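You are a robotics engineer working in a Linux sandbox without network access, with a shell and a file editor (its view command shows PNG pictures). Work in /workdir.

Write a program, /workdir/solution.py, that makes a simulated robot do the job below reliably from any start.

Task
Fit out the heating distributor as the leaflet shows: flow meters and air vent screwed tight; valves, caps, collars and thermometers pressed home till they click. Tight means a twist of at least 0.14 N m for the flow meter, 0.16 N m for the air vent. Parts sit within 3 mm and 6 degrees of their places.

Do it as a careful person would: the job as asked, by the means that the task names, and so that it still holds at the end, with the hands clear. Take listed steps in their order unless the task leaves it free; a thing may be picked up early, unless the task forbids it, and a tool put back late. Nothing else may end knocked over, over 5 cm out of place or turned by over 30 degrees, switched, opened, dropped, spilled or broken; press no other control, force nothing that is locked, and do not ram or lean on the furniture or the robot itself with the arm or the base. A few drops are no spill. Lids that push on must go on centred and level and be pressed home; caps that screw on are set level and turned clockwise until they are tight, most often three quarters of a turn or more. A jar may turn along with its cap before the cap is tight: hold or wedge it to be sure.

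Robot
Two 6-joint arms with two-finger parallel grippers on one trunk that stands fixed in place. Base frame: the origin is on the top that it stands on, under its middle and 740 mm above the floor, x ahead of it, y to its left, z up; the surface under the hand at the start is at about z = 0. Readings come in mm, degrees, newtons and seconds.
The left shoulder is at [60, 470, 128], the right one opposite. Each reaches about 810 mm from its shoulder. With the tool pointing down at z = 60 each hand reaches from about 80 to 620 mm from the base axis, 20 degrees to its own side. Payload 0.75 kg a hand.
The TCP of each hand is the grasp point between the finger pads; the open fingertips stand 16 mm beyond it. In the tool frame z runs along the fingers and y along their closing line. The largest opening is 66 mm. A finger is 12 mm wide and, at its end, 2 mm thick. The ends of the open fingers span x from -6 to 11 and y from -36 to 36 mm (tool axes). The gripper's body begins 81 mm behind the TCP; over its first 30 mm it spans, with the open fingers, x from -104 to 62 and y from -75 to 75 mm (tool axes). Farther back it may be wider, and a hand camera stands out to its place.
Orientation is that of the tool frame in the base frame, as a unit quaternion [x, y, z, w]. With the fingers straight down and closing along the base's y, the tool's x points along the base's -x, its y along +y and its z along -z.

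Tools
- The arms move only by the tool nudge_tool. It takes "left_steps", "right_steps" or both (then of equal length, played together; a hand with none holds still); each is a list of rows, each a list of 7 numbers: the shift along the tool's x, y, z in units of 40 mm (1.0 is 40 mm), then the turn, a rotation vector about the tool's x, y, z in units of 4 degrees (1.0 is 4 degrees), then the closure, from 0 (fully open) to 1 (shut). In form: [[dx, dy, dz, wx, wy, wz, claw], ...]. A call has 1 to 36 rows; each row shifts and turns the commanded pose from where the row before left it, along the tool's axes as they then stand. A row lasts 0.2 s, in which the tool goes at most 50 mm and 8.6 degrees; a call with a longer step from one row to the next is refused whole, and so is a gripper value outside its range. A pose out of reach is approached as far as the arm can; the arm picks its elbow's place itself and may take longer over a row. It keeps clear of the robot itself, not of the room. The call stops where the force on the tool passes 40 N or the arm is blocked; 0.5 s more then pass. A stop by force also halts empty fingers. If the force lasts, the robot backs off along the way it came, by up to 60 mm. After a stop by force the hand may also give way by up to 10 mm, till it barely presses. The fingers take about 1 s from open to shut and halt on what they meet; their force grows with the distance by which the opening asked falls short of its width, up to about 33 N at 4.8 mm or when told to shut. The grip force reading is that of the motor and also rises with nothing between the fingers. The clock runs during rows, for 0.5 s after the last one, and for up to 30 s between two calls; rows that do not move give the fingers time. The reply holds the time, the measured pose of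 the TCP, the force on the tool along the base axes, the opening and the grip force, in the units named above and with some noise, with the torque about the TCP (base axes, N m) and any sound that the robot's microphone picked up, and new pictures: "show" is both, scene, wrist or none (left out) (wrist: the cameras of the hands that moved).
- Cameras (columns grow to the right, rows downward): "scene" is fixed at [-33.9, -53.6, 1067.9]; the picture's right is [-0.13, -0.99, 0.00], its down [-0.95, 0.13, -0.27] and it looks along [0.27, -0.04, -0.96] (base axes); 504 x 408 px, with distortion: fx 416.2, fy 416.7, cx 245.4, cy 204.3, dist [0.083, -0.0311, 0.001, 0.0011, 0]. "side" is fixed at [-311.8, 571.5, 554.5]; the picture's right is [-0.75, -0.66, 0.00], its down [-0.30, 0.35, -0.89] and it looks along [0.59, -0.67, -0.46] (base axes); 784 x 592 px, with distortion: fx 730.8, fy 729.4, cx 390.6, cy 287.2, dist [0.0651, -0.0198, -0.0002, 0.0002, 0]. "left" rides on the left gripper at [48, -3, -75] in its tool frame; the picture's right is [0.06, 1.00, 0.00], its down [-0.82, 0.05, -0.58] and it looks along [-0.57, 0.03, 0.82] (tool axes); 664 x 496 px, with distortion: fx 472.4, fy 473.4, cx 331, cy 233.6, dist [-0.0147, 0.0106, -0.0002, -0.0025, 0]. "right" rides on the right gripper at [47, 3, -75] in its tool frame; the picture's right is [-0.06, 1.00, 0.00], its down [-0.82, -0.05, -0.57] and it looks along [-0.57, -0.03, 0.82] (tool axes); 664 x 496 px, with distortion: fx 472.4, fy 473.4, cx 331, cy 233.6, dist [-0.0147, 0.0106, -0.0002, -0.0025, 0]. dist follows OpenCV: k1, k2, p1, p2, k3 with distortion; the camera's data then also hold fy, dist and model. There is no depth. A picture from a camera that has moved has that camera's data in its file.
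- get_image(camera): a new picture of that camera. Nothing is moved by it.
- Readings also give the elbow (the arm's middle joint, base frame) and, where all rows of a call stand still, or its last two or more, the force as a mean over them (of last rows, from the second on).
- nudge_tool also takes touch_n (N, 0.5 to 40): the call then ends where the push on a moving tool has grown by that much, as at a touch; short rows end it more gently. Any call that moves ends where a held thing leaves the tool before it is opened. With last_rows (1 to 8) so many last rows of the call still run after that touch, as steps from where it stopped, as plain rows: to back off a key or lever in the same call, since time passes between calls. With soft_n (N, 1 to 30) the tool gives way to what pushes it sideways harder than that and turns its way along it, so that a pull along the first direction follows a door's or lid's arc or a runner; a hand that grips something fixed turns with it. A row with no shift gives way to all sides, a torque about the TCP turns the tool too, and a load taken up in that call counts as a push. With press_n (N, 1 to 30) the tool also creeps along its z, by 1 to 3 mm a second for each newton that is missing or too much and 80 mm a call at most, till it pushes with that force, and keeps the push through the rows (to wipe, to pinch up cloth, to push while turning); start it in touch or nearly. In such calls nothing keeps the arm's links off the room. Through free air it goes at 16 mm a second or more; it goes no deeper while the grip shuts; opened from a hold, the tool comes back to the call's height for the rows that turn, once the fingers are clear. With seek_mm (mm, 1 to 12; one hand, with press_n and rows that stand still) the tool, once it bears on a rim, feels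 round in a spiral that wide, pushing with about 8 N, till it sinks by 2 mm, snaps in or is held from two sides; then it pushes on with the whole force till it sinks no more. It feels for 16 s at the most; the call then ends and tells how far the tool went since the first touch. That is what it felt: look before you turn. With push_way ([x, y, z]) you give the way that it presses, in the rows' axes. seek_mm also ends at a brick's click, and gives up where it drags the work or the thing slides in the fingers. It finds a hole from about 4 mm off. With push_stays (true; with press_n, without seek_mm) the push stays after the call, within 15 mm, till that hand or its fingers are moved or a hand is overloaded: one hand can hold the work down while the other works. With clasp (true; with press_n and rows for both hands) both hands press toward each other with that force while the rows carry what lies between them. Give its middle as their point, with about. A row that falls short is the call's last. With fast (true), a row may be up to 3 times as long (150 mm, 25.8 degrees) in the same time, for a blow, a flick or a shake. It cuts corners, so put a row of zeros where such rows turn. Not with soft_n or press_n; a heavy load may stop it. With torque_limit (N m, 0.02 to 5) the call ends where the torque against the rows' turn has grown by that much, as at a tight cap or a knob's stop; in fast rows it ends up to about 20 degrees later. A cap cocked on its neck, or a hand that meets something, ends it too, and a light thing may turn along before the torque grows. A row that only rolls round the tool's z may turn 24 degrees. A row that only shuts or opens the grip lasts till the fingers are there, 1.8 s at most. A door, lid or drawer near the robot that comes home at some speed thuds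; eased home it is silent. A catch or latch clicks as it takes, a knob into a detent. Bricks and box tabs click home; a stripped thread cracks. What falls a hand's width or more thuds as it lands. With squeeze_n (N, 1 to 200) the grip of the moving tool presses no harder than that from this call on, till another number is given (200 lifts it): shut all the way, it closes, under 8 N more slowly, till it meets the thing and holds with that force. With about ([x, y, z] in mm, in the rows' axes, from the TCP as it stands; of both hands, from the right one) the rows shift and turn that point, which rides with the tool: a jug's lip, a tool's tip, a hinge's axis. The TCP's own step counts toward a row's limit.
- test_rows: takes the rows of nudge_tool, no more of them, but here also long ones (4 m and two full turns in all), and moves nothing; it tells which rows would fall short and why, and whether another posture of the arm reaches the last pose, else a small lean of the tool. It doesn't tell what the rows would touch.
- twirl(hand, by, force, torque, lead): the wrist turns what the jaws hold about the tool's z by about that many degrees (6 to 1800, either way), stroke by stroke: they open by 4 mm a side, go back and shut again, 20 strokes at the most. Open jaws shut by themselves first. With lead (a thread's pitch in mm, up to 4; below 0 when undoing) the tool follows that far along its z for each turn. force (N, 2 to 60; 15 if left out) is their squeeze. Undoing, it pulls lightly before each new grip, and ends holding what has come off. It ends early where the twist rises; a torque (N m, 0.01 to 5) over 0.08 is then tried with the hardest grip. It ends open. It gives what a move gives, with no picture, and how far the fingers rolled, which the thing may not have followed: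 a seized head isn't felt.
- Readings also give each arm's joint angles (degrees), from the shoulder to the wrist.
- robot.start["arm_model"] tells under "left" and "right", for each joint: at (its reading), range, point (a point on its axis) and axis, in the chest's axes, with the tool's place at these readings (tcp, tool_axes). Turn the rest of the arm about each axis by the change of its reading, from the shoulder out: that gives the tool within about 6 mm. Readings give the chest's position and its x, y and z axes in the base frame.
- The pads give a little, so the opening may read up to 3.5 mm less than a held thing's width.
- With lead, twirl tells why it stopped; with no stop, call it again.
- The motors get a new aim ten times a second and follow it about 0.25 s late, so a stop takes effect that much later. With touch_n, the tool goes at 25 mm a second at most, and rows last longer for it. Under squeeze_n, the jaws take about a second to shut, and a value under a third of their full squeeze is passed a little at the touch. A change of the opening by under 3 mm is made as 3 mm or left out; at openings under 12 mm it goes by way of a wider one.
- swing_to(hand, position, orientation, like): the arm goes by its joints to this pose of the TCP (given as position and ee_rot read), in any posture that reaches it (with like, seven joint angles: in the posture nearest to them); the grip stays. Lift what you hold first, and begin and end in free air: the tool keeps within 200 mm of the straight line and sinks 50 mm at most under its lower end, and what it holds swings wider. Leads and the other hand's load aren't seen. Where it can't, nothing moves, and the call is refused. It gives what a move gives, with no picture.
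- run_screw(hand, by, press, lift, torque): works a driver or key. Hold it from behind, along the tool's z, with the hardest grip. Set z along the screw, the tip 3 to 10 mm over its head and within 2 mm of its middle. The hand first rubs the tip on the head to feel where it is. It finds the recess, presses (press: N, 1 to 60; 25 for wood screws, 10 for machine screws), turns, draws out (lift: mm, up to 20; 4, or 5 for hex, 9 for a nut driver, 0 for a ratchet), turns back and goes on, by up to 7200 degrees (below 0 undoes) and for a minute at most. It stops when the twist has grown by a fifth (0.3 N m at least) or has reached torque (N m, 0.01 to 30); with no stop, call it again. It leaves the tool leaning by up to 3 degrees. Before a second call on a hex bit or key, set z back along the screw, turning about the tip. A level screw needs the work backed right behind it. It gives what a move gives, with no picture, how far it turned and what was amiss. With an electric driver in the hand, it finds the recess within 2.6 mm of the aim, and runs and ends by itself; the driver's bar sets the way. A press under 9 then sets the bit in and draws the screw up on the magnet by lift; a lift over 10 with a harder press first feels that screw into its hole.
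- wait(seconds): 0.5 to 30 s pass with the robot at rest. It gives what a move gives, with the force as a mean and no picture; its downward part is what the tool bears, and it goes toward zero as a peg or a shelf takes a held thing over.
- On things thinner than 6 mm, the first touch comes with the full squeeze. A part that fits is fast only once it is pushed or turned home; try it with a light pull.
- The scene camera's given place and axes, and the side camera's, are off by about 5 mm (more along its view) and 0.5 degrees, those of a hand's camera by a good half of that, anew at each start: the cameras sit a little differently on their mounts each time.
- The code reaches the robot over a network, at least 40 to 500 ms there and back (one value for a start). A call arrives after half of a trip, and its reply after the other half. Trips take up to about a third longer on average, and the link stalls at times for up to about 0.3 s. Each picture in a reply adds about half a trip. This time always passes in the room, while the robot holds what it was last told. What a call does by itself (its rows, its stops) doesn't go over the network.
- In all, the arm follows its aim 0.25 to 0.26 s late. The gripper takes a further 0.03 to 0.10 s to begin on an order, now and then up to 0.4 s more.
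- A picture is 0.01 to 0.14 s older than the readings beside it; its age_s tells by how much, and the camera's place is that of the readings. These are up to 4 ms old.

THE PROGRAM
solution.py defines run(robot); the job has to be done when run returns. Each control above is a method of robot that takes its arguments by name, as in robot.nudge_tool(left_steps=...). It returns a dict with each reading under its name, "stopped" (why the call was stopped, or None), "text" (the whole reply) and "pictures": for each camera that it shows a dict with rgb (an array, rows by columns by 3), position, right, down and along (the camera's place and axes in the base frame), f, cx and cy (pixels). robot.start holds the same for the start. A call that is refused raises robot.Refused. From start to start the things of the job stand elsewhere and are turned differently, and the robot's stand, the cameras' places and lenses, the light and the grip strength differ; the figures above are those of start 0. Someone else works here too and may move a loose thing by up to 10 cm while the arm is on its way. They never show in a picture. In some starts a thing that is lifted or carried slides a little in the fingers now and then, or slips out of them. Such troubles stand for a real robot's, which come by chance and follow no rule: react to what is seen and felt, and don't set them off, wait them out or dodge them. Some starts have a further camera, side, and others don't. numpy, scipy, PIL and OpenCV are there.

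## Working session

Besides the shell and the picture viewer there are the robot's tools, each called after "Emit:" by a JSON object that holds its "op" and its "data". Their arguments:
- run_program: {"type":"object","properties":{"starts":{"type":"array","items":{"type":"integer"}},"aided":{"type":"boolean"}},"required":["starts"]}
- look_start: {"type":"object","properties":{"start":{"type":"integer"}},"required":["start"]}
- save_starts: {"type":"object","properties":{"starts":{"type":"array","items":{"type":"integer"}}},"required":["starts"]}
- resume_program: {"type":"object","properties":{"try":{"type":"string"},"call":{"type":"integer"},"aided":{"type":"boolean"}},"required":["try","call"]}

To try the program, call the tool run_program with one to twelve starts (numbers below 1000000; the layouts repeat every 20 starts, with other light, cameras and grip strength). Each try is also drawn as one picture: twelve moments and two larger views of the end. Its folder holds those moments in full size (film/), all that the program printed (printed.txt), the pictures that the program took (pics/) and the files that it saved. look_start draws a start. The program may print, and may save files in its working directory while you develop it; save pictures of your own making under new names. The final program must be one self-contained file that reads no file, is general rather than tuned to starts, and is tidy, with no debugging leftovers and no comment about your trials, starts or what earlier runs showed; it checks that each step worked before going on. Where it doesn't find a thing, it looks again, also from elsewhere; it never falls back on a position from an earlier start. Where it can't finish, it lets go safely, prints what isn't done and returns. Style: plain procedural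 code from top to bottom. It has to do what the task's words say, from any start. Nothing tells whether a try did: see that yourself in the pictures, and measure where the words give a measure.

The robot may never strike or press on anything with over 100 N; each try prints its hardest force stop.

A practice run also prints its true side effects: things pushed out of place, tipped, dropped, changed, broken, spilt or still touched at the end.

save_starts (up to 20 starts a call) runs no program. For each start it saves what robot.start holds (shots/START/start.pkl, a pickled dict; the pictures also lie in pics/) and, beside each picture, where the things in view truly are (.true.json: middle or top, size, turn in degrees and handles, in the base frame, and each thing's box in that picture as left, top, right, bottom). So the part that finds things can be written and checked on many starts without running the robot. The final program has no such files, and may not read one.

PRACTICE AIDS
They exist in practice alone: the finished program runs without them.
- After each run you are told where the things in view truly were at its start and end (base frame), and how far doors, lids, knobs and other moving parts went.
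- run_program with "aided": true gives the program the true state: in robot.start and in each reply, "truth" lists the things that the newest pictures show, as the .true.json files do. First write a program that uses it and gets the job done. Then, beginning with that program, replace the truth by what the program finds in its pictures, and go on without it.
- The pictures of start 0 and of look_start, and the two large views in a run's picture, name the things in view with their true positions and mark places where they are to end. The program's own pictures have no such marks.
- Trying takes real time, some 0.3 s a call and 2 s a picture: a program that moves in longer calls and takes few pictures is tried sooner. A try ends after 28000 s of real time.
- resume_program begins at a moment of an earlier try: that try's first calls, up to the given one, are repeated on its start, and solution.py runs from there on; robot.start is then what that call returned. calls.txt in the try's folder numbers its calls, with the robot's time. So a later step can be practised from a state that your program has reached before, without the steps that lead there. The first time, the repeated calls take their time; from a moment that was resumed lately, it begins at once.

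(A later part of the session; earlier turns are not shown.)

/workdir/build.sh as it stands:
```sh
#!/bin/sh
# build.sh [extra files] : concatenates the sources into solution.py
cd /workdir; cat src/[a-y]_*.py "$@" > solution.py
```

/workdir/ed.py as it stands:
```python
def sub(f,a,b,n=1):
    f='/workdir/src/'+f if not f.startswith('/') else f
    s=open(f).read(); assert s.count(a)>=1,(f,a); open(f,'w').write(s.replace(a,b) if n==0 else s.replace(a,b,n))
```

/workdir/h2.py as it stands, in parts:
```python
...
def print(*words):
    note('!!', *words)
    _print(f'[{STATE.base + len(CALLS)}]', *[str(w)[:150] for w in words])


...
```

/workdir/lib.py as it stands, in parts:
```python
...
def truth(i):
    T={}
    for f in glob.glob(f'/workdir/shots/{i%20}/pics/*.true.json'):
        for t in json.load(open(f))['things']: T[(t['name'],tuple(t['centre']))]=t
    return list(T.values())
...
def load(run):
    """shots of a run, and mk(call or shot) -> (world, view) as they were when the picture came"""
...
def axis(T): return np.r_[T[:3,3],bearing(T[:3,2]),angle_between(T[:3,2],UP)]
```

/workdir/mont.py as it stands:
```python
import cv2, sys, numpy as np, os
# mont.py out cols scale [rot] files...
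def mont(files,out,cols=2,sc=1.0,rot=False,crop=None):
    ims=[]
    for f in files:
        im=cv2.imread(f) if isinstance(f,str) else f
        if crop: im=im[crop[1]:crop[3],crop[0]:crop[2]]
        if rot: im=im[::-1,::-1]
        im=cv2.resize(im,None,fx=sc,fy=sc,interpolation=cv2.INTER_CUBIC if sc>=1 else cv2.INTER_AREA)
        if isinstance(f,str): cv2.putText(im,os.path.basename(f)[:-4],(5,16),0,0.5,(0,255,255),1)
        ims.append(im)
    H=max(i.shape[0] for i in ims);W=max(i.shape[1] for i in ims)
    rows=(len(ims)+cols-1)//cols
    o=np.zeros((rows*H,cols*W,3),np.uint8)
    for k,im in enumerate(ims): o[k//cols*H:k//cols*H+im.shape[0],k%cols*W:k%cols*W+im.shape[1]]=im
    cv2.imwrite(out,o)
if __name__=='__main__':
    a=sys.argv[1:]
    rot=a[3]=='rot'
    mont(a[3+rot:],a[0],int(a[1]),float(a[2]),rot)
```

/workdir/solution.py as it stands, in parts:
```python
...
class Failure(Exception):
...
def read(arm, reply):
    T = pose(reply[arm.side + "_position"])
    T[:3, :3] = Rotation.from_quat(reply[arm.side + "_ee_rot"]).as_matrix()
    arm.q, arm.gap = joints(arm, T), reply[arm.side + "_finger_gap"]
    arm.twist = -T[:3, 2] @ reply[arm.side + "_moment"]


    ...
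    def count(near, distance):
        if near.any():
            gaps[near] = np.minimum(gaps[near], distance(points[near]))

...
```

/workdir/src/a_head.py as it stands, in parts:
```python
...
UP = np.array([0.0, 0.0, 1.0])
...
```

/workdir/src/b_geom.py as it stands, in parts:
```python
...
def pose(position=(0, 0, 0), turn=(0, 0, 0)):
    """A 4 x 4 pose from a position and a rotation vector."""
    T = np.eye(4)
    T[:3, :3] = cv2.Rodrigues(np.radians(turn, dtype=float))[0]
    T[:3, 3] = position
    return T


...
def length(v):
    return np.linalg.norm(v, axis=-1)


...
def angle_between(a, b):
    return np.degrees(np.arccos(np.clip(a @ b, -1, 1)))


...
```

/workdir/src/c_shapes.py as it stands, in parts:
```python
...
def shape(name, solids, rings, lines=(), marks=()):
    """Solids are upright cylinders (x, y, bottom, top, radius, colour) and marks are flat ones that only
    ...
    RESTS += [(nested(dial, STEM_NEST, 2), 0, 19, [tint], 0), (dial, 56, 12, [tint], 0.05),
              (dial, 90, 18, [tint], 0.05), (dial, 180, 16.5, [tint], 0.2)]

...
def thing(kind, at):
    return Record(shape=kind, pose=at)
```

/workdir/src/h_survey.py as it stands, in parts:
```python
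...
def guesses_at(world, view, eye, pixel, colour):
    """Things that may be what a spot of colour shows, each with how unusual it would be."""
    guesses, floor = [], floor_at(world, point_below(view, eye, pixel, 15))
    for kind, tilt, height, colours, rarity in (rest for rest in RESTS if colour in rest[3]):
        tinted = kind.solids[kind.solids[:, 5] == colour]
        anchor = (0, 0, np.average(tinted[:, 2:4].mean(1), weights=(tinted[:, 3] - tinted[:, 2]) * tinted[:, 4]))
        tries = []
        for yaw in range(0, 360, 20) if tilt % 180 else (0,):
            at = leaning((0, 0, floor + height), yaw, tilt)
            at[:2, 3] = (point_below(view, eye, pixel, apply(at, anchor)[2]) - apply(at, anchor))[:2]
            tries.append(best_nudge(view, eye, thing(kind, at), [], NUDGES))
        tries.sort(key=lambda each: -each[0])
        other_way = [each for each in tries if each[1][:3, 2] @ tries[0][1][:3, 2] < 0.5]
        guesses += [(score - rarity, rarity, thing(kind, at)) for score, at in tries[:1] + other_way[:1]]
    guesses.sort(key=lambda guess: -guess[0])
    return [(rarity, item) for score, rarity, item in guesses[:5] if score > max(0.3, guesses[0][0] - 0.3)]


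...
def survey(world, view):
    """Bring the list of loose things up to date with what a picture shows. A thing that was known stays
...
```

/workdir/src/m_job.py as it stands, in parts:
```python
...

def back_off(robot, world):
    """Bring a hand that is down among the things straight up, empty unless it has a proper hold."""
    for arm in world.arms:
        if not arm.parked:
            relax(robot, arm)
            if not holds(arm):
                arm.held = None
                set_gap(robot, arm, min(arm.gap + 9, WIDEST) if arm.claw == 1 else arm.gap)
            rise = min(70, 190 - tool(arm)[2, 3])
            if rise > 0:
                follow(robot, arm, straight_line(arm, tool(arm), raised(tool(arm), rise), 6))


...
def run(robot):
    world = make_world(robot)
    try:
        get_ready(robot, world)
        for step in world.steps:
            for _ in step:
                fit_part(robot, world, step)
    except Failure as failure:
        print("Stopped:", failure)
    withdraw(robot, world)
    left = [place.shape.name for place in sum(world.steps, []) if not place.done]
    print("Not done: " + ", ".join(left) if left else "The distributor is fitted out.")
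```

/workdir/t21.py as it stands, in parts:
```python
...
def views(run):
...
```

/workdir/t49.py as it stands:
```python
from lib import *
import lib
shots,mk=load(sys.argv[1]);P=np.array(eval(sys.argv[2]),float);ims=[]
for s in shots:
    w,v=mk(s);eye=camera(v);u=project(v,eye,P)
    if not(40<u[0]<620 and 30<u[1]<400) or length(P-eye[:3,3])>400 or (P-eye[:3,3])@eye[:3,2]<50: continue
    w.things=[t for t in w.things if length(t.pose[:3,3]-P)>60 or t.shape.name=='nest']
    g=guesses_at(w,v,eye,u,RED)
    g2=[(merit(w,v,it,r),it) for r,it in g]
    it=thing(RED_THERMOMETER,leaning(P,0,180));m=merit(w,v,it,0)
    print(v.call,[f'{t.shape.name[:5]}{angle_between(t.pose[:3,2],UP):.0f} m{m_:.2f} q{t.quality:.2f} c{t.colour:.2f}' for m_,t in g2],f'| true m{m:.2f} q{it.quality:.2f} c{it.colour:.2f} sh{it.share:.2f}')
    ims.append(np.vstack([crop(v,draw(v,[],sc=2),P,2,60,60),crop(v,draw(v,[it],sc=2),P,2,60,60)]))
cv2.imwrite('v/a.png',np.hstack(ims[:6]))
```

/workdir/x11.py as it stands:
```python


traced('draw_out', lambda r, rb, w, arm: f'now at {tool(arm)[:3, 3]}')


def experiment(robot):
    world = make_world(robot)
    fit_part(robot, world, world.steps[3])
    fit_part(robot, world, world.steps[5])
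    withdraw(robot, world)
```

View /workdir/v/a.png

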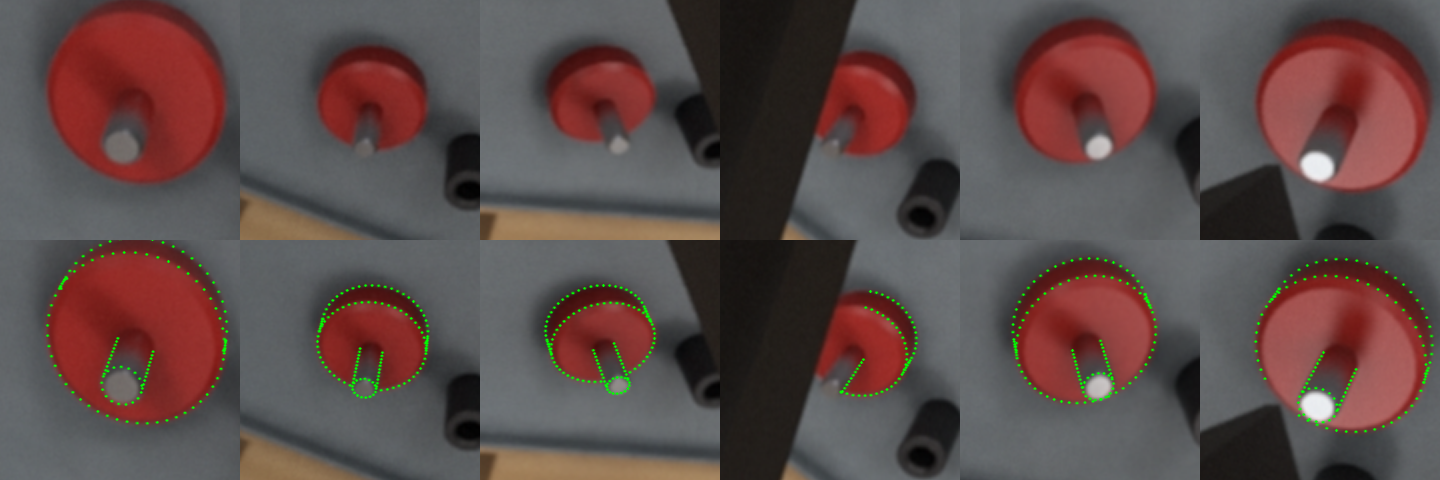

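```bash
cd /workdir; cp -r src bak/src_029; cat > t50.py <<'EOF'
# replays the first survey of some runs and compares with the truth
from lib import *
from multiprocessing import Pool
N={'flow meter':'flow meter','air vent':'air vent','locking collar':'collar','valve insert':'valve insert','valve cap':'cap','red thermometer':'red thermometer','blue thermometer':'blue thermometer'}
def one(run):
    shots,mk=load(run);first=min(pickle.load(open(run+'/marks.pkl','rb')));views=[s for s in shots if s['call']<=first][-8:]
    w=mk(views[0])[0];w.things=[];t0=time.process_time()
    for s in views: survey(w,mk(s)[1])
    T=[t for t in truth(int(run.split('start')[1])) if t['name'] in N];out=[];found=[t for t in w.things if t.shape.name!='nest']
    for t in T:
        m=[f for f in found if f.shape.name==N[t['name']] and length(f.pose[:3,3]-t['centre'])<16 and abs(angle_between(f.pose[:3,2],UP)-t['tilt'])<15]
        if m: found=[f for f in found if f is not m[0]]
        else: out.append(f"MISS {t['name']} {t['centre']} {t['tilt']}")
    out+=[f'EXTRA {f.shape.name} {axis(f.pose).round()}' for f in found]
    return run[5:],out,round(time.process_time()-t0)
if __name__=='__main__':
    runs=[r for a in sys.argv[1:] for r in sorted(glob.glob(f'runs/{a}*'))]
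    with Pool(2) as p:
        res=p.map(one,runs,1)
    for r in res:
        if r[1]: print(*r)
    print(len(res),'runs',sum(len(r[1]) for r in res),'faults, cpu',np.mean([r[2] for r in res]))
EOF
OMP_NUM_THREADS=1 timeout 570 python t50.py 025 027
```

```text
(no output)
```

```bash
cd /workdir; pkill -f t50.py; (OMP_NUM_THREADS=1 OPENCV_FOR_THREADS_NUM=1 timeout 280 python -c "
from t50 import *
t=time.time();print(one('runs/025_start40'),time.time()-t)")
```

```text
('025_start40', ['MISS valve insert [240.0, 289.0, 16.0] 81'], 89) 89.05913162231445
```

```bash
cd /workdir; cat > /tmp/e.py <<'EOF'
from ed import sub
sub('h_survey.py','guesses += [(score - rarity, rarity, thing(kind, at))','guesses += [(score - rarity / 2, rarity, thing(kind, at))')
sub('h_survey.py','''    guesses.sort(key=lambda guess: -guess[0])
    return [(rarity, item) for score, rarity, item in guesses[:5] if score > max(0.3, guesses[0][0] - 0.3)]''','''    guesses.sort(key=lambda guess: -guess[0])
    return [(rarity, item) for score, rarity, item in guesses[:7] if score > max(0.3, guesses[0][0] - 0.3)]''')
sub('c_shapes.py','(dial, 180, 16.5, [tint], 0.2)]','(dial, 180, 16.5, [tint], 0.1)]')
EOF
PYTHONPATH=. python /tmp/e.py; awk 'length>120{print FILENAME": "FNR}' src/*; OMP_NUM_THREADS=1 python t49.py 029_start60 "(389,-328,21)" | grep -o "^[0-9]* \|red t1[78][0-9] m[0-9.]*" | tr '\n' ' '; echo; (OMP_NUM_THREADS=1 OPENCV_FOR_THREADS_NUM=1 python t50.py 025 027 > /tmp/reg.txt 2>&1 &) ; sleep 500; cat /tmp/reg.txt
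```

```text
281  red t180 m1.12 282  red t180 m1.10 283  red t180 m1.09 291  292  red t180 m1.09 294  red t180 m1.07 295  red t180 m1.12 304  red t180 m1.05 306  red t180 m1.12 309  315  316  red t180 m1.00 
```

```bash
for i in $(seq 56); do pgrep -f t50.py >/dev/null || break; sleep 10; done; cat /tmp/reg.txt
```

```text
025_start48 ['MISS valve insert [354.0, 258.0, 15.0] 81'] 99
18 runs 1 faults, cpu 107.66666666666667
```

```bash
cd /workdir; echo "027_start60 271" > resume.txt; ./build.sh h2.py x11.py; python -c "import ast;ast.parse(open('solution.py').read())"
```

```text
(no output)
```

Emit:
{"op": "resume_program", "data": {"try": "027_start60", "call": 271, "aided": true}}

```text
start 60: the program ran to its end; ended at 1571 s after 54 calls; force stops 0; side effects: none; picture: runs/030_start60/film.png
truly, at the start (base frame, mm): heating distributor middle [290.0, -45.0, 47.0], turned -90.0 degrees; valve insert middle [338.0, 341.0, 21.0], turned -90.0 degrees; valve cap middle [268.0, 341.0, 18.0], turned -90.0 degrees; flow meter middle [329.0, -246.0, 19.0], turned -121.0 degrees; locking collar middle [247.0, -262.0, 10.0], turned 167.0 degrees; valve insert middle [324.0, 228.0, 16.0], turned 68.0 degrees; valve cap middle [296.0, 277.0, 18.0], turned 148.0 degrees; flow meter middle [311.0, -340.0, 16.0], turned -42.0 degrees; locking collar middle [260.0, -365.0, 10.0], turned -90.0 degrees; valve insert middle [240.0, 289.0, 16.0], turned 19.0 degrees; valve cap middle [240.0, 176.0, 18.0], turned 161.0 degrees; flow meter middle [330.0, -443.0, 37.0], turned -90.0 degrees; locking collar middle [260.0, -443.0, 10.0], turned -90.0 degrees; air vent middle [400.0, -443.0, 37.0], turned -90.0 degrees; red thermometer middle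 [400.0, -287.0, 23.0], turned -90.0 degrees; blue thermometer middle [407.0, 263.0, 23.0], turned -90.0 degrees
truly, at the end (base frame, mm): heating distributor middle [290.0, -45.0, 47.0], turned -90.0 degrees; valve insert middle [250.0, -51.0, 89.0], turned -81.0 degrees; valve cap middle [268.0, 341.0, 18.0], turned -90.0 degrees; flow meter middle [330.0, -248.0, 19.0], turned -54.0 degrees; locking collar middle [247.0, -262.0, 10.0], turned 167.0 degrees; valve insert middle [250.0, -107.0, 89.0], turned -60.0 degrees; valve cap middle [296.0, 272.0, 18.0], turned 150.0 degrees; flow meter middle [330.0, -107.0, 111.0], turned 111.0 degrees; locking collar middle [260.0, -365.0, 10.0], turned -90.0 degrees; valve insert middle [250.0, 5.0, 89.0], turned 137.0 degrees; valve cap middle [240.0, 176.0, 18.0], turned 161.0 degrees; flow meter middle [330.0, -443.0, 37.0], turned -90.0 degrees; locking collar middle [260.0, -443.0, 10.0], turned -90.0 degrees; air vent middle [400.0, -443.0, 37.0], turned -90.0 degrees; red thermometer middle [329.0, 61.0, 91.0], turned -34.0 degrees; blue thermometer middle [407.0, 262.0, 23.0], turned -90.0 degrees
calls 54 sim 1571 wall 302 cpu 51
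```

```bash
cd /workdir; sed -n 75,270p src/e_vision.py; cat src/g_calib.py
```

```text
    enter = np.maximum((-b - root) / a, np.minimum(*ends))
    return np.where((np.minimum((-b + root) / a, np.maximum(*ends)) > enter) & (enter > 0), enter, np.inf)


def finger_faces():
    corners = [(x, y, z) for z, x0, x1, y0, y1 in FINGER[:4] for x in (x0, x1) for y in (y0, y1)]
    return ConvexHull(corners).equations


FINGER_FACES = finger_faces()


def in_sight(view, eye, points, things):
    """Which points lie in the picture and behind neither a finger nor one of the things."""
    pixels = project(view, eye, points)
    seen = np.all((pixels > 6) & (pixels < np.subtract(view.light.shape[::-1], 7)), axis=1)
    for other in things:
        inward = inverse(other.pose)
        shares = entries(other.shape.solids, apply(inward, eye[:3, 3]), apply(inward, points), 0.3)
        seen &= shares.min(1, initial=np.inf) > 1
    to_tool = mount(view.arm) @ inverse(eye)
    for flip in ((1, 1, 1), (1, -1, 1)):
        source, targets = (apply(to_tool, p) * flip - (0, view.gap / 2, 0) for p in (eye[:3, 3], points))
        outside = FINGER_FACES[:, :3] @ source + FINGER_FACES[:, 3] - 0.8
        rate = (targets - source) @ FINGER_FACES[:, :3].T + 1e-9
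        crossing = -outside / rate
        seen &= np.where(rate < 0, crossing, 0).max(1) > np.minimum(np.where(rate > 0, crossing, 1).min(1), 1)
    return seen


def outline(item, eye):
    """Points on a thing's edges and on its contour as seen from the eye, and the edges' directions there."""
    source = apply(inverse(item.pose), eye[:3, 3])
    points, ways, lines = [], [], list(item.shape.lines)
    for x, y, z, radius in item.shape.rings:
        angles = np.linspace(0, 2 * np.pi, int(8 + 2.5 * radius), endpoint=False)
        points.append(np.c_[x + radius * np.cos(angles), y + radius * np.sin(angles), np.full_like(angles, z)])
        ways.append(np.c_[-np.sin(angles), np.cos(angles), 0 * angles])
    for x, y, low, high, radius, _ in item.shape.solids:
        away = source[:2] - (x, y)
        if length(away) > radius and high - low > 3:
            for angle in np.arctan2(away[1], away[0]) + np.arccos(radius / length(away)) * np.array([1, -1]):
                lines.append([(x + radius * np.cos(angle), y + radius * np.sin(angle), z) for z in (low, high)])
    for start, end in np.array(lines).reshape(-1, 2, 3):
        points.append(np.linspace(start, end, int(length(end - start) / 2) + 3)[1:-1])
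        ways.append(np.tile(unit(end - start), (len(points[-1]), 1)))
    return apply(item.pose, np.vstack(points)), np.vstack(ways) @ item.pose[:3, :3].T


def visible_edges(view, eye, item, others):
    """The visible edge points of a thing, and the edges' normals in the picture."""
    points, ways = outline(item, eye)
    seen = in_sight(view, eye, points, [item] + others)
    return points[seen], normals(view, eye, points[seen], ways[seen])


def normals(view, eye, points, ways):
    return unit(project(view, eye, points + 0.1 * ways) - project(view, eye, points))[:, ::-1] * (1, -1)


def patches(view, eye, item, others):
    """Points that show each of a thing's colours, and points just beside it that should not, with weights."""
    inward, painted = inverse(item.pose), item.shape.painted
    source = apply(inward, eye[:3, 3])
    sizes = painted[:, 4] * (2 * painted[:, 4] + painted[:, 3] - painted[:, 2])
    chosen = painted[RANDOM.choice(len(painted), 500, p=sizes / sizes.sum())]
    angles, radii = RANDOM.uniform(0, 2 * np.pi, 500), (chosen[:, 4] + 6) * np.sqrt(RANDOM.random(500))
    targets = np.c_[chosen[:, 0] + radii * np.cos(angles), chosen[:, 1] + radii * np.sin(angles),
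                    RANDOM.uniform(chosen[:, 2] - 6, chosen[:, 3] + 6)]
    shares = entries(painted, source, targets)
    hit = np.isfinite(shares.min(1))
    points = apply(item.pose, source + np.where(hit, shares.min(1), 1)[:, None] * (targets - source))
    shown = np.where(hit, painted[shares.argmin(1), 5], PLAIN).astype(int)
    seen = in_sight(view, eye, points, others)
    weights = np.zeros((500, 6), np.float32)
    for colour in set(shown[seen]) - {PLAIN}:
        inside, beside = seen & (shown == colour), seen & ~hit
        share = np.sqrt(inside.sum())
        weights[inside, colour] = share / inside.sum()
        weights[beside, colour] = -0.7 * share / max(beside.sum(), 1)
    weights /= max(weights[weights > 0].sum(), 1e-6)
    weights[:, WHITE] += GLARE * np.maximum(weights[:, BRASS], 0) * (item.shape.name == "valve insert")
    used = weights.any(1)
    return points[used], weights[used]


def displaced(points, centre, changes):
    """The points under each of many changes of pose about a centre."""
    turns = Rotation.from_rotvec(changes[:, 3:], degrees=True).as_matrix()
    return (points - centre) @ turns.transpose(0, 2, 1) + (centre + changes[:, None, :3])


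def colour_match(view, eye, points, weights):
    pixels = project(view, eye, points)
    return sum(sample(view.colours[colour], pixels) @ weights[:, colour]
               for colour in np.flatnonzero(weights.any(0))) + np.zeros(points.shape[:-2])


def hunt(view, item, others, spread, rounds):
    """Move a thing to where colours and edges fit best nearby. The spread is a 6 x 6 root of its covariance."""
    eye, scope = camera(view), spread
    for level in np.linspace(0, len(BLURS) - 1, rounds).round().astype(int):
        changes, centre = np.vstack([np.zeros(6), RANDOM.normal(size=(300, 6)) @ scope.T]), item.pose[:3, 3]
        points, weights = patches(view, eye, item, others)
        scores = colour_match(view, eye, displaced(points, centre, changes), weights)
        points, across = (part[::2] for part in visible_edges(view, eye, item, others))
        doubled = np.c_[across[:, 0] ** 2 - across[:, 1] ** 2, 2 * across[:, 0] * across[:, 1]]
        found = sample(view.grains[level], project(view, eye, displaced(points, centre, changes)))
        scores += BLURS[level] / 2 * (found * doubled).sum((1, 2)) / (len(points) + 10)
        best = changes[np.argsort(-scores)[:20]]
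        item.pose = moved(item.pose, best[:10].mean(0))
        scope = np.linalg.cholesky(0.7 * np.cov(best.T) + 0.25 * scope @ scope.T + 1e-6 * np.eye(6))


def nearest_edges(view, pixels, across, reach):
    """How far along each normal the nearest plain edge lies, and how much that is worth."""
    steps = np.arange(-int(2.5 * reach) - 2, int(2.5 * reach) + 3)
    beside = np.array([-1.5, 0, 1.5])[:, None, None, None] * (across[:, ::-1] * (1, -1))[:, None]
    lines = pixels[:, None] + steps[:, None] * across[:, None] + beside
    dx, dy = sample(view.dx, lines).mean(0), sample(view.dy, lines).mean(0)
    slope = length(dx * across[:, None, :1] + dy * across[:, None, 1:])
    before, here, after = slope[:, :-2], slope[:, 1:-1], slope[:, 2:]
    strength = here ** 2 / (here ** 2 + FAINT_EDGE ** 2) * (0.7 + 0.3 * here / (here + 0.3))
    worth = (here >= before) * (here > after) * strength
    best = np.arange(len(pixels)), (worth * np.exp(-steps[1:-1] ** 2 / (2 * reach ** 2))).argmax(1)
    peak = np.clip(0.5 * (before - after)[best] / np.minimum((before - 2 * here + after)[best], -1e-6), -1, 1)
    offsets = steps[1:-1][best[1]] + peak
    return offsets, worth[best] / (1 + (offsets / (0.6 * reach)) ** 2)


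def snap(view, edges, at, expected, spread, reach=3.0):
    """Refine a pose on the edges that edges(eye, pose) gives. The answer holds the pose, how well
    the edges fit (0 to 1), and what the picture tells about the pose."""
    eye, prior = camera(view), np.linalg.inv(spread @ spread.T)
    for width in np.geomspace(reach, 1.5, 8):
        points, across = edges(eye, at)
        pixels = project(view, eye, points)
        offsets, worth = nearest_edges(view, pixels, across, width)
        rates = ((project(view, eye, displaced(points, at[:3, 3], np.eye(6) * 0.01)) - pixels) * across).sum(2) * 100
        information, pull = (rates * worth) @ rates.T / 4, (rates * worth) @ offsets / 4
        at = moved(at, np.linalg.solve(information + prior, pull - prior @ difference(expected, at)))
    return Record(pose=at, quality=worth.sum() / (len(worth) + 3), information=information)


def fit(view, item, others, expected, spread, reach=3.0):
    def edges(eye, at):
        return visible_edges(view, eye, thing(item.shape, at), others)

    return snap(view, edges, item.pose, expected, spread, reach)


def best_nudge(view, eye, item, others, nudges):
    """How well a thing's colours show, at best, when it is shifted a little; and the pose for that."""
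    points, weights = patches(view, eye, item, others)
    scores = colour_match(view, eye, displaced(points, item.pose[:3, 3], nudges), weights)
    return scores.max(), moved(item.pose, nudges[scores.argmax()])


def right_way_round(view, cap, others):
    """A cap's pose, turned end for end if need be: its open end is darker inside than on its rim."""
    eye, angles = camera(view), np.linspace(0, 2 * np.pi, 36, endpoint=False)
    facing = unit(eye[:3, 3] - cap.pose[:3, 3]) @ cap.pose[:3, 2]
    heights = np.full(36, np.sign(facing) * CAP.half)
    rim, inner = (apply(cap.pose, np.c_[r * np.cos(angles), r * np.sin(angles), heights]) for r in (14.6, 10))
    seen = in_sight(view, eye, rim, others) & in_sight(view, eye, inner, others)
    if abs(facing) < 0.42 or seen.sum() < 24:
        return cap.pose
    on_rim, within = (sample(view.light, project(view, eye, points[seen])) for points in (rim, inner))
    hollow = np.median(on_rim - within)
    return cap.pose @ pose(turn=(180, 0, 0)) if (hollow > 0.27 if facing > 0 else hollow < 0.12) else cap.pose


def refit(view, item, others, spread, tries=6):
    """Find a thing again near where it was, from several guesses. The answer tells whether it is truly there."""
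    results = []
    for count in range(tries):
        guess = thing(item.shape, moved(item.pose, spread @ RANDOM.normal(size=6) * (count > 0)))
        hunt(view, guess, others, spread * (0.5 if count else 1), 5)
        found = fit(view, guess, others, item.pose, spread)
        colour = best_nudge(view, camera(view), thing(item.shape, found.pose), others, NUDGES / 12)[0]
        surprise = length(np.linalg.solve(spread, difference(item.pose, found.pose)))
        results.append((found.quality + 0.2 * colour - 0.002 * surprise ** 2, found.pose, found.quality, colour))
    _, item.pose, item.quality, item.colour = max(results, key=lambda result: result[0])
    if item.shape is CAP:
        item.pose = right_way_round(view, item, others)
    colours_hidden = len(patches(view, camera(view), item, others)[0]) == 0
    return item.quality > 0.27 and (item.colour > 0.3 or colours_hidden)


def spread_of(shift, turn, axes=np.eye(4)):
    """Standard deviations along and about the axes of a pose, as a root of their covariance."""
    return np.kron(np.eye(2), axes[:3, :3]) * np.r_[np.broadcast_to(shift, 3), np.broadcast_to(turn, 3)]


# ---------------------------------------------------------------- calibration

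# What is to be expected of an arm's errors: joints, their give under load, the arm's base, the camera's mount.
USUAL_ERRORS = np.r_[[3] * 6, 0.1, 0.2, 0.4, 0.4, [1.5] * 3, [3] * 3, [0.3] * 3]

# The looks at the distributor: how far along it, distance, turn and tilt of the hand, and the room to keep.
CALIBRATION_LOOKS = [(-40, 200, -70, -10, 30), (-30, 190, 40, 10, 25), (40, 190, 0, 25, 20), (-50, 170, 150, -50, 20),
                     (-50, 170, -110, -45, 20), (-60, 170, -60, 35, 20), (-30, 170, 80, -40, 20)]


def sight_fingers(view):
    """Where the open fingers are before the camera. They are darker than what lies behind them."""
    model = thing(shape("fingers", [], [], both_sides(FINGER_EDGES, view.gap)), tool(view.arm, view.q))
    eye, light = camera(view), blurred(view.light, 2.5)
    points, ways = outline(model, eye)
    across = normals(view, eye, points, ways)
    middles = apply(model.pose, both_sides(np.array([(3, 8, -8)]), view.gap))
    inward = project(view, eye, np.repeat(middles, len(points) // 2, axis=0)) - project(view, eye, points)
    across *= 3 * np.sign((across * inward).sum(1))[:, None]
    shifts = np.mgrid[-8:8.1:0.8, -6:6.1:0.8, -10:10.1:1.25].reshape(3, -1).T @ model.pose[:3, :3].T
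    pixels = project(view, eye, points + shifts[:, None])
    contrast = np.tanh(3 * (sample(light, pixels - across) - sample(light, pixels + across))).mean(1)

    def edges(eye, at):
        points, ways = outline(thing(model.shape, at), eye)
        return points, normals(view, eye, points, ways)

    best = pose(shifts[contrast.argmax()]) @ model.pose
    return snap(view, edges, best, best, spread_of(3, 0.2), 4)


def search_distributor(world, view):
    """The best fit of the distributor anywhere near where it is thought to be."""
    eye, fits = camera(view), []
    model = thing(world.distributor.shape, world.distributor.pose)
    changes = np.array([(x, y, z, 0, 0, yaw) for x, y, z, yaw in
                        product(range(-100, 101, 5), range(-130, 131, 5), (-16, 0, 16), range(-12, 13, 4))], float)
    points, weights = patches(Record(**{**vars(view), "gap": 1e3}), eye, model, [])
    hazy = Record(K=view.K, colours=[blurred(layer, 4) for layer in view.colours])
    scores = np.concatenate([colour_match(hazy, eye, displaced(points, model.pose[:3, 3], batch), weights)
                             for batch in np.array_split(changes, 20)])
    for _ in range(4):
        best = changes[scores.argmax()]
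        scores[length(changes[:, :2] - best[:2]) < 25] = -np.inf
        fits.append(sight_distributor(world, view, moved(model.pose, best), spread_of((4, 4, 10), 3)))
    return max(fits, key=lambda found: found.quality)


def sight_distributor(world, view, guess, spread):
    model = thing(world.distributor.shape, guess)
    hunt(view, model, [], spread, 9)
    return fit(view, model, [], model.pose, spread_of(20, 10), 4)


def find_distributor(robot, world, arm):
    """Look for the distributor from well above, and from other places if it does not show."""
    inward = -np.sign(arm.shoulder[1])
    for x, y, turn in ((0, 0, -20), (0, -60, 20), (0, 70, -20), (-60, 0, 0), (60, 0, -50)):
        point = world.distributor.pose[:3, 3] + (x, y * inward, 0)
        view = view_from(robot, world, arm, point, 270, turn * inward, 10, 50)
        found = search_distributor(world, view)
        if found.quality > 0.45:
            return view, found
    raise Setback("the distributor is not to be seen")


def keep_sighting(world, view, found, of_fingers=False):
    """Keep a pose as the camera saw it, with the weights that it deserves."""
    slack = np.diag([0.1] * 3 + [0.3] * 3 if of_fingers else [0.35] * 3 + [0.1] * 3) ** 2
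    covariance = np.linalg.inv(found.information + 1e-6 * np.eye(6)) + slack
    world.sightings.append(Record(arm=view.arm, q=view.q, seen=inverse(camera(view)) @ found.pose,
                                  of_fingers=of_fingers, weights=np.linalg.inv(np.linalg.cholesky(covariance))))


def calibrate(world):
    """Find the arms' errors and the distributor's place that agree best with all sightings."""
    def adopt(values):
        world.arms[0].errors, world.arms[1].errors, (x, y, z, yaw) = np.split(values, (19, 38))
        world.distributor.pose = pose((x, y, z), (0, 0, yaw))

    def misfit(values):
        adopt(values)
        rows = [values[:38] / np.tile(USUAL_ERRORS, 2), (values[38:] - (300, 0, MIDDLE, 0)) / (50, 80, 0.5, 8)]
        for sighting in world.sightings:
            hand = tool(sighting.arm, sighting.q)
            expected = hand if sighting.of_fingers else world.distributor.pose
            rows.append(sighting.weights @ difference(expected, hand @ mount(sighting.arm) @ sighting.seen))
        return np.concatenate(rows)

    at = world.distributor.pose
    start = np.r_[world.arms[0].errors, world.arms[1].errors, at[:3, 3], bearing(at[:3, 0])]
    answer = least_squares(misfit, start, loss="soft_l1", f_scale=2.5, x_scale="jac", ftol=1e-4)
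    adopt(answer.x)
    return np.sqrt(np.mean(answer.fun ** 2))


def calibrate_arms(robot, world):
    """Show each hand camera the distributor and its own fingers from many postures."""
    world.sightings = []
    for arm in world.arms:
        inward = -np.sign(arm.shoulder[1])
        open_to(arm, WIDEST)
        view, found = find_distributor(robot, world, arm)
        if not world.sightings:
            world.distributor.pose = found.pose
        for count, next_look in enumerate(CALIBRATION_LOOKS + [None], 1):
            fingers = sight_fingers(view)
            if fingers.quality > 0.62:
                keep_sighting(world, view, fingers, of_fingers=True)
            if found.quality > 0.45:
                keep_sighting(world, view, found)
                misfit = calibrate(world)
            if next_look:
                y, distance, turn, tilt, margin = next_look
                point = apply(world.distributor.pose, (0, y * inward, 0))
                view = view_from(robot, world, arm, point, distance, turn * inward, tilt, margin)
                found = sight_distributor(world, view, world.distributor.pose, spread_of(6 / count, 2 / count))
        if sum(sighting.arm is arm and not sighting.of_fingers for sighting in world.sightings) < 6 or misfit > 2:
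            raise Setback("the looks at the distributor do not agree")
```

```bash
cd /workdir; cat > /tmp/e.py <<'EOF'
from ed import sub
sub('m_job.py','''    back_off(robot, world)
    for arm in world.arms:
        try:
            if arm.held:''','''    for arm in world.arms:
        try:
            back_off(robot, world)
            if arm.held:''')
sub('m_job.py','''    except Failure as failure:
        print("Stopped:", failure)''','''    except (Failure, Setback) as trouble:
        print("Stopped:", trouble)''')
EOF
PYTHONPATH=. python /tmp/e.py; ./build.sh; cp -r src bak/src_031; cp solution.py bak/solution_031.py; wc solution.py; awk 'length>120{print FNR}' solution.py; grep -nE "open\(|pickle|truth|import " solution.py; python - <<'EOF'
import ast,re
src=open('solution.py').read();t=ast.parse(src)
names=[n.name for n in t.body if isinstance(n,(ast.FunctionDef,ast.ClassDef))]+[x.id for n in t.body if isinstance(n,ast.Assign) for g in n.targets for x in ast.walk(g) if isinstance(x,ast.Name)]
print('unused:',[n for n in names if len(re.findall(r'\b'+n+r'\b',src))<2],'dupes:',{n for n in names if names.count(n)>1})
exec(src)
EOF
```

```text
 2032 12600 96564 solution.py
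7:from itertools import product
8:from types import SimpleNamespace as Record
10:import cv2
11:import numpy as np
12:from scipy.optimize import least_squares
13:from scipy.spatial import ConvexHull
14:from scipy.spatial.transform import Rotation
813:    def is_open(first, last):
818:        return [q] + [lift for lift in lifts if within_limits(lift) and is_open(q, lift)]
821:    if is_open(start, end):
825:        if is_open(*corners[1:3]):
unused: ['run'] dupes: set()
```

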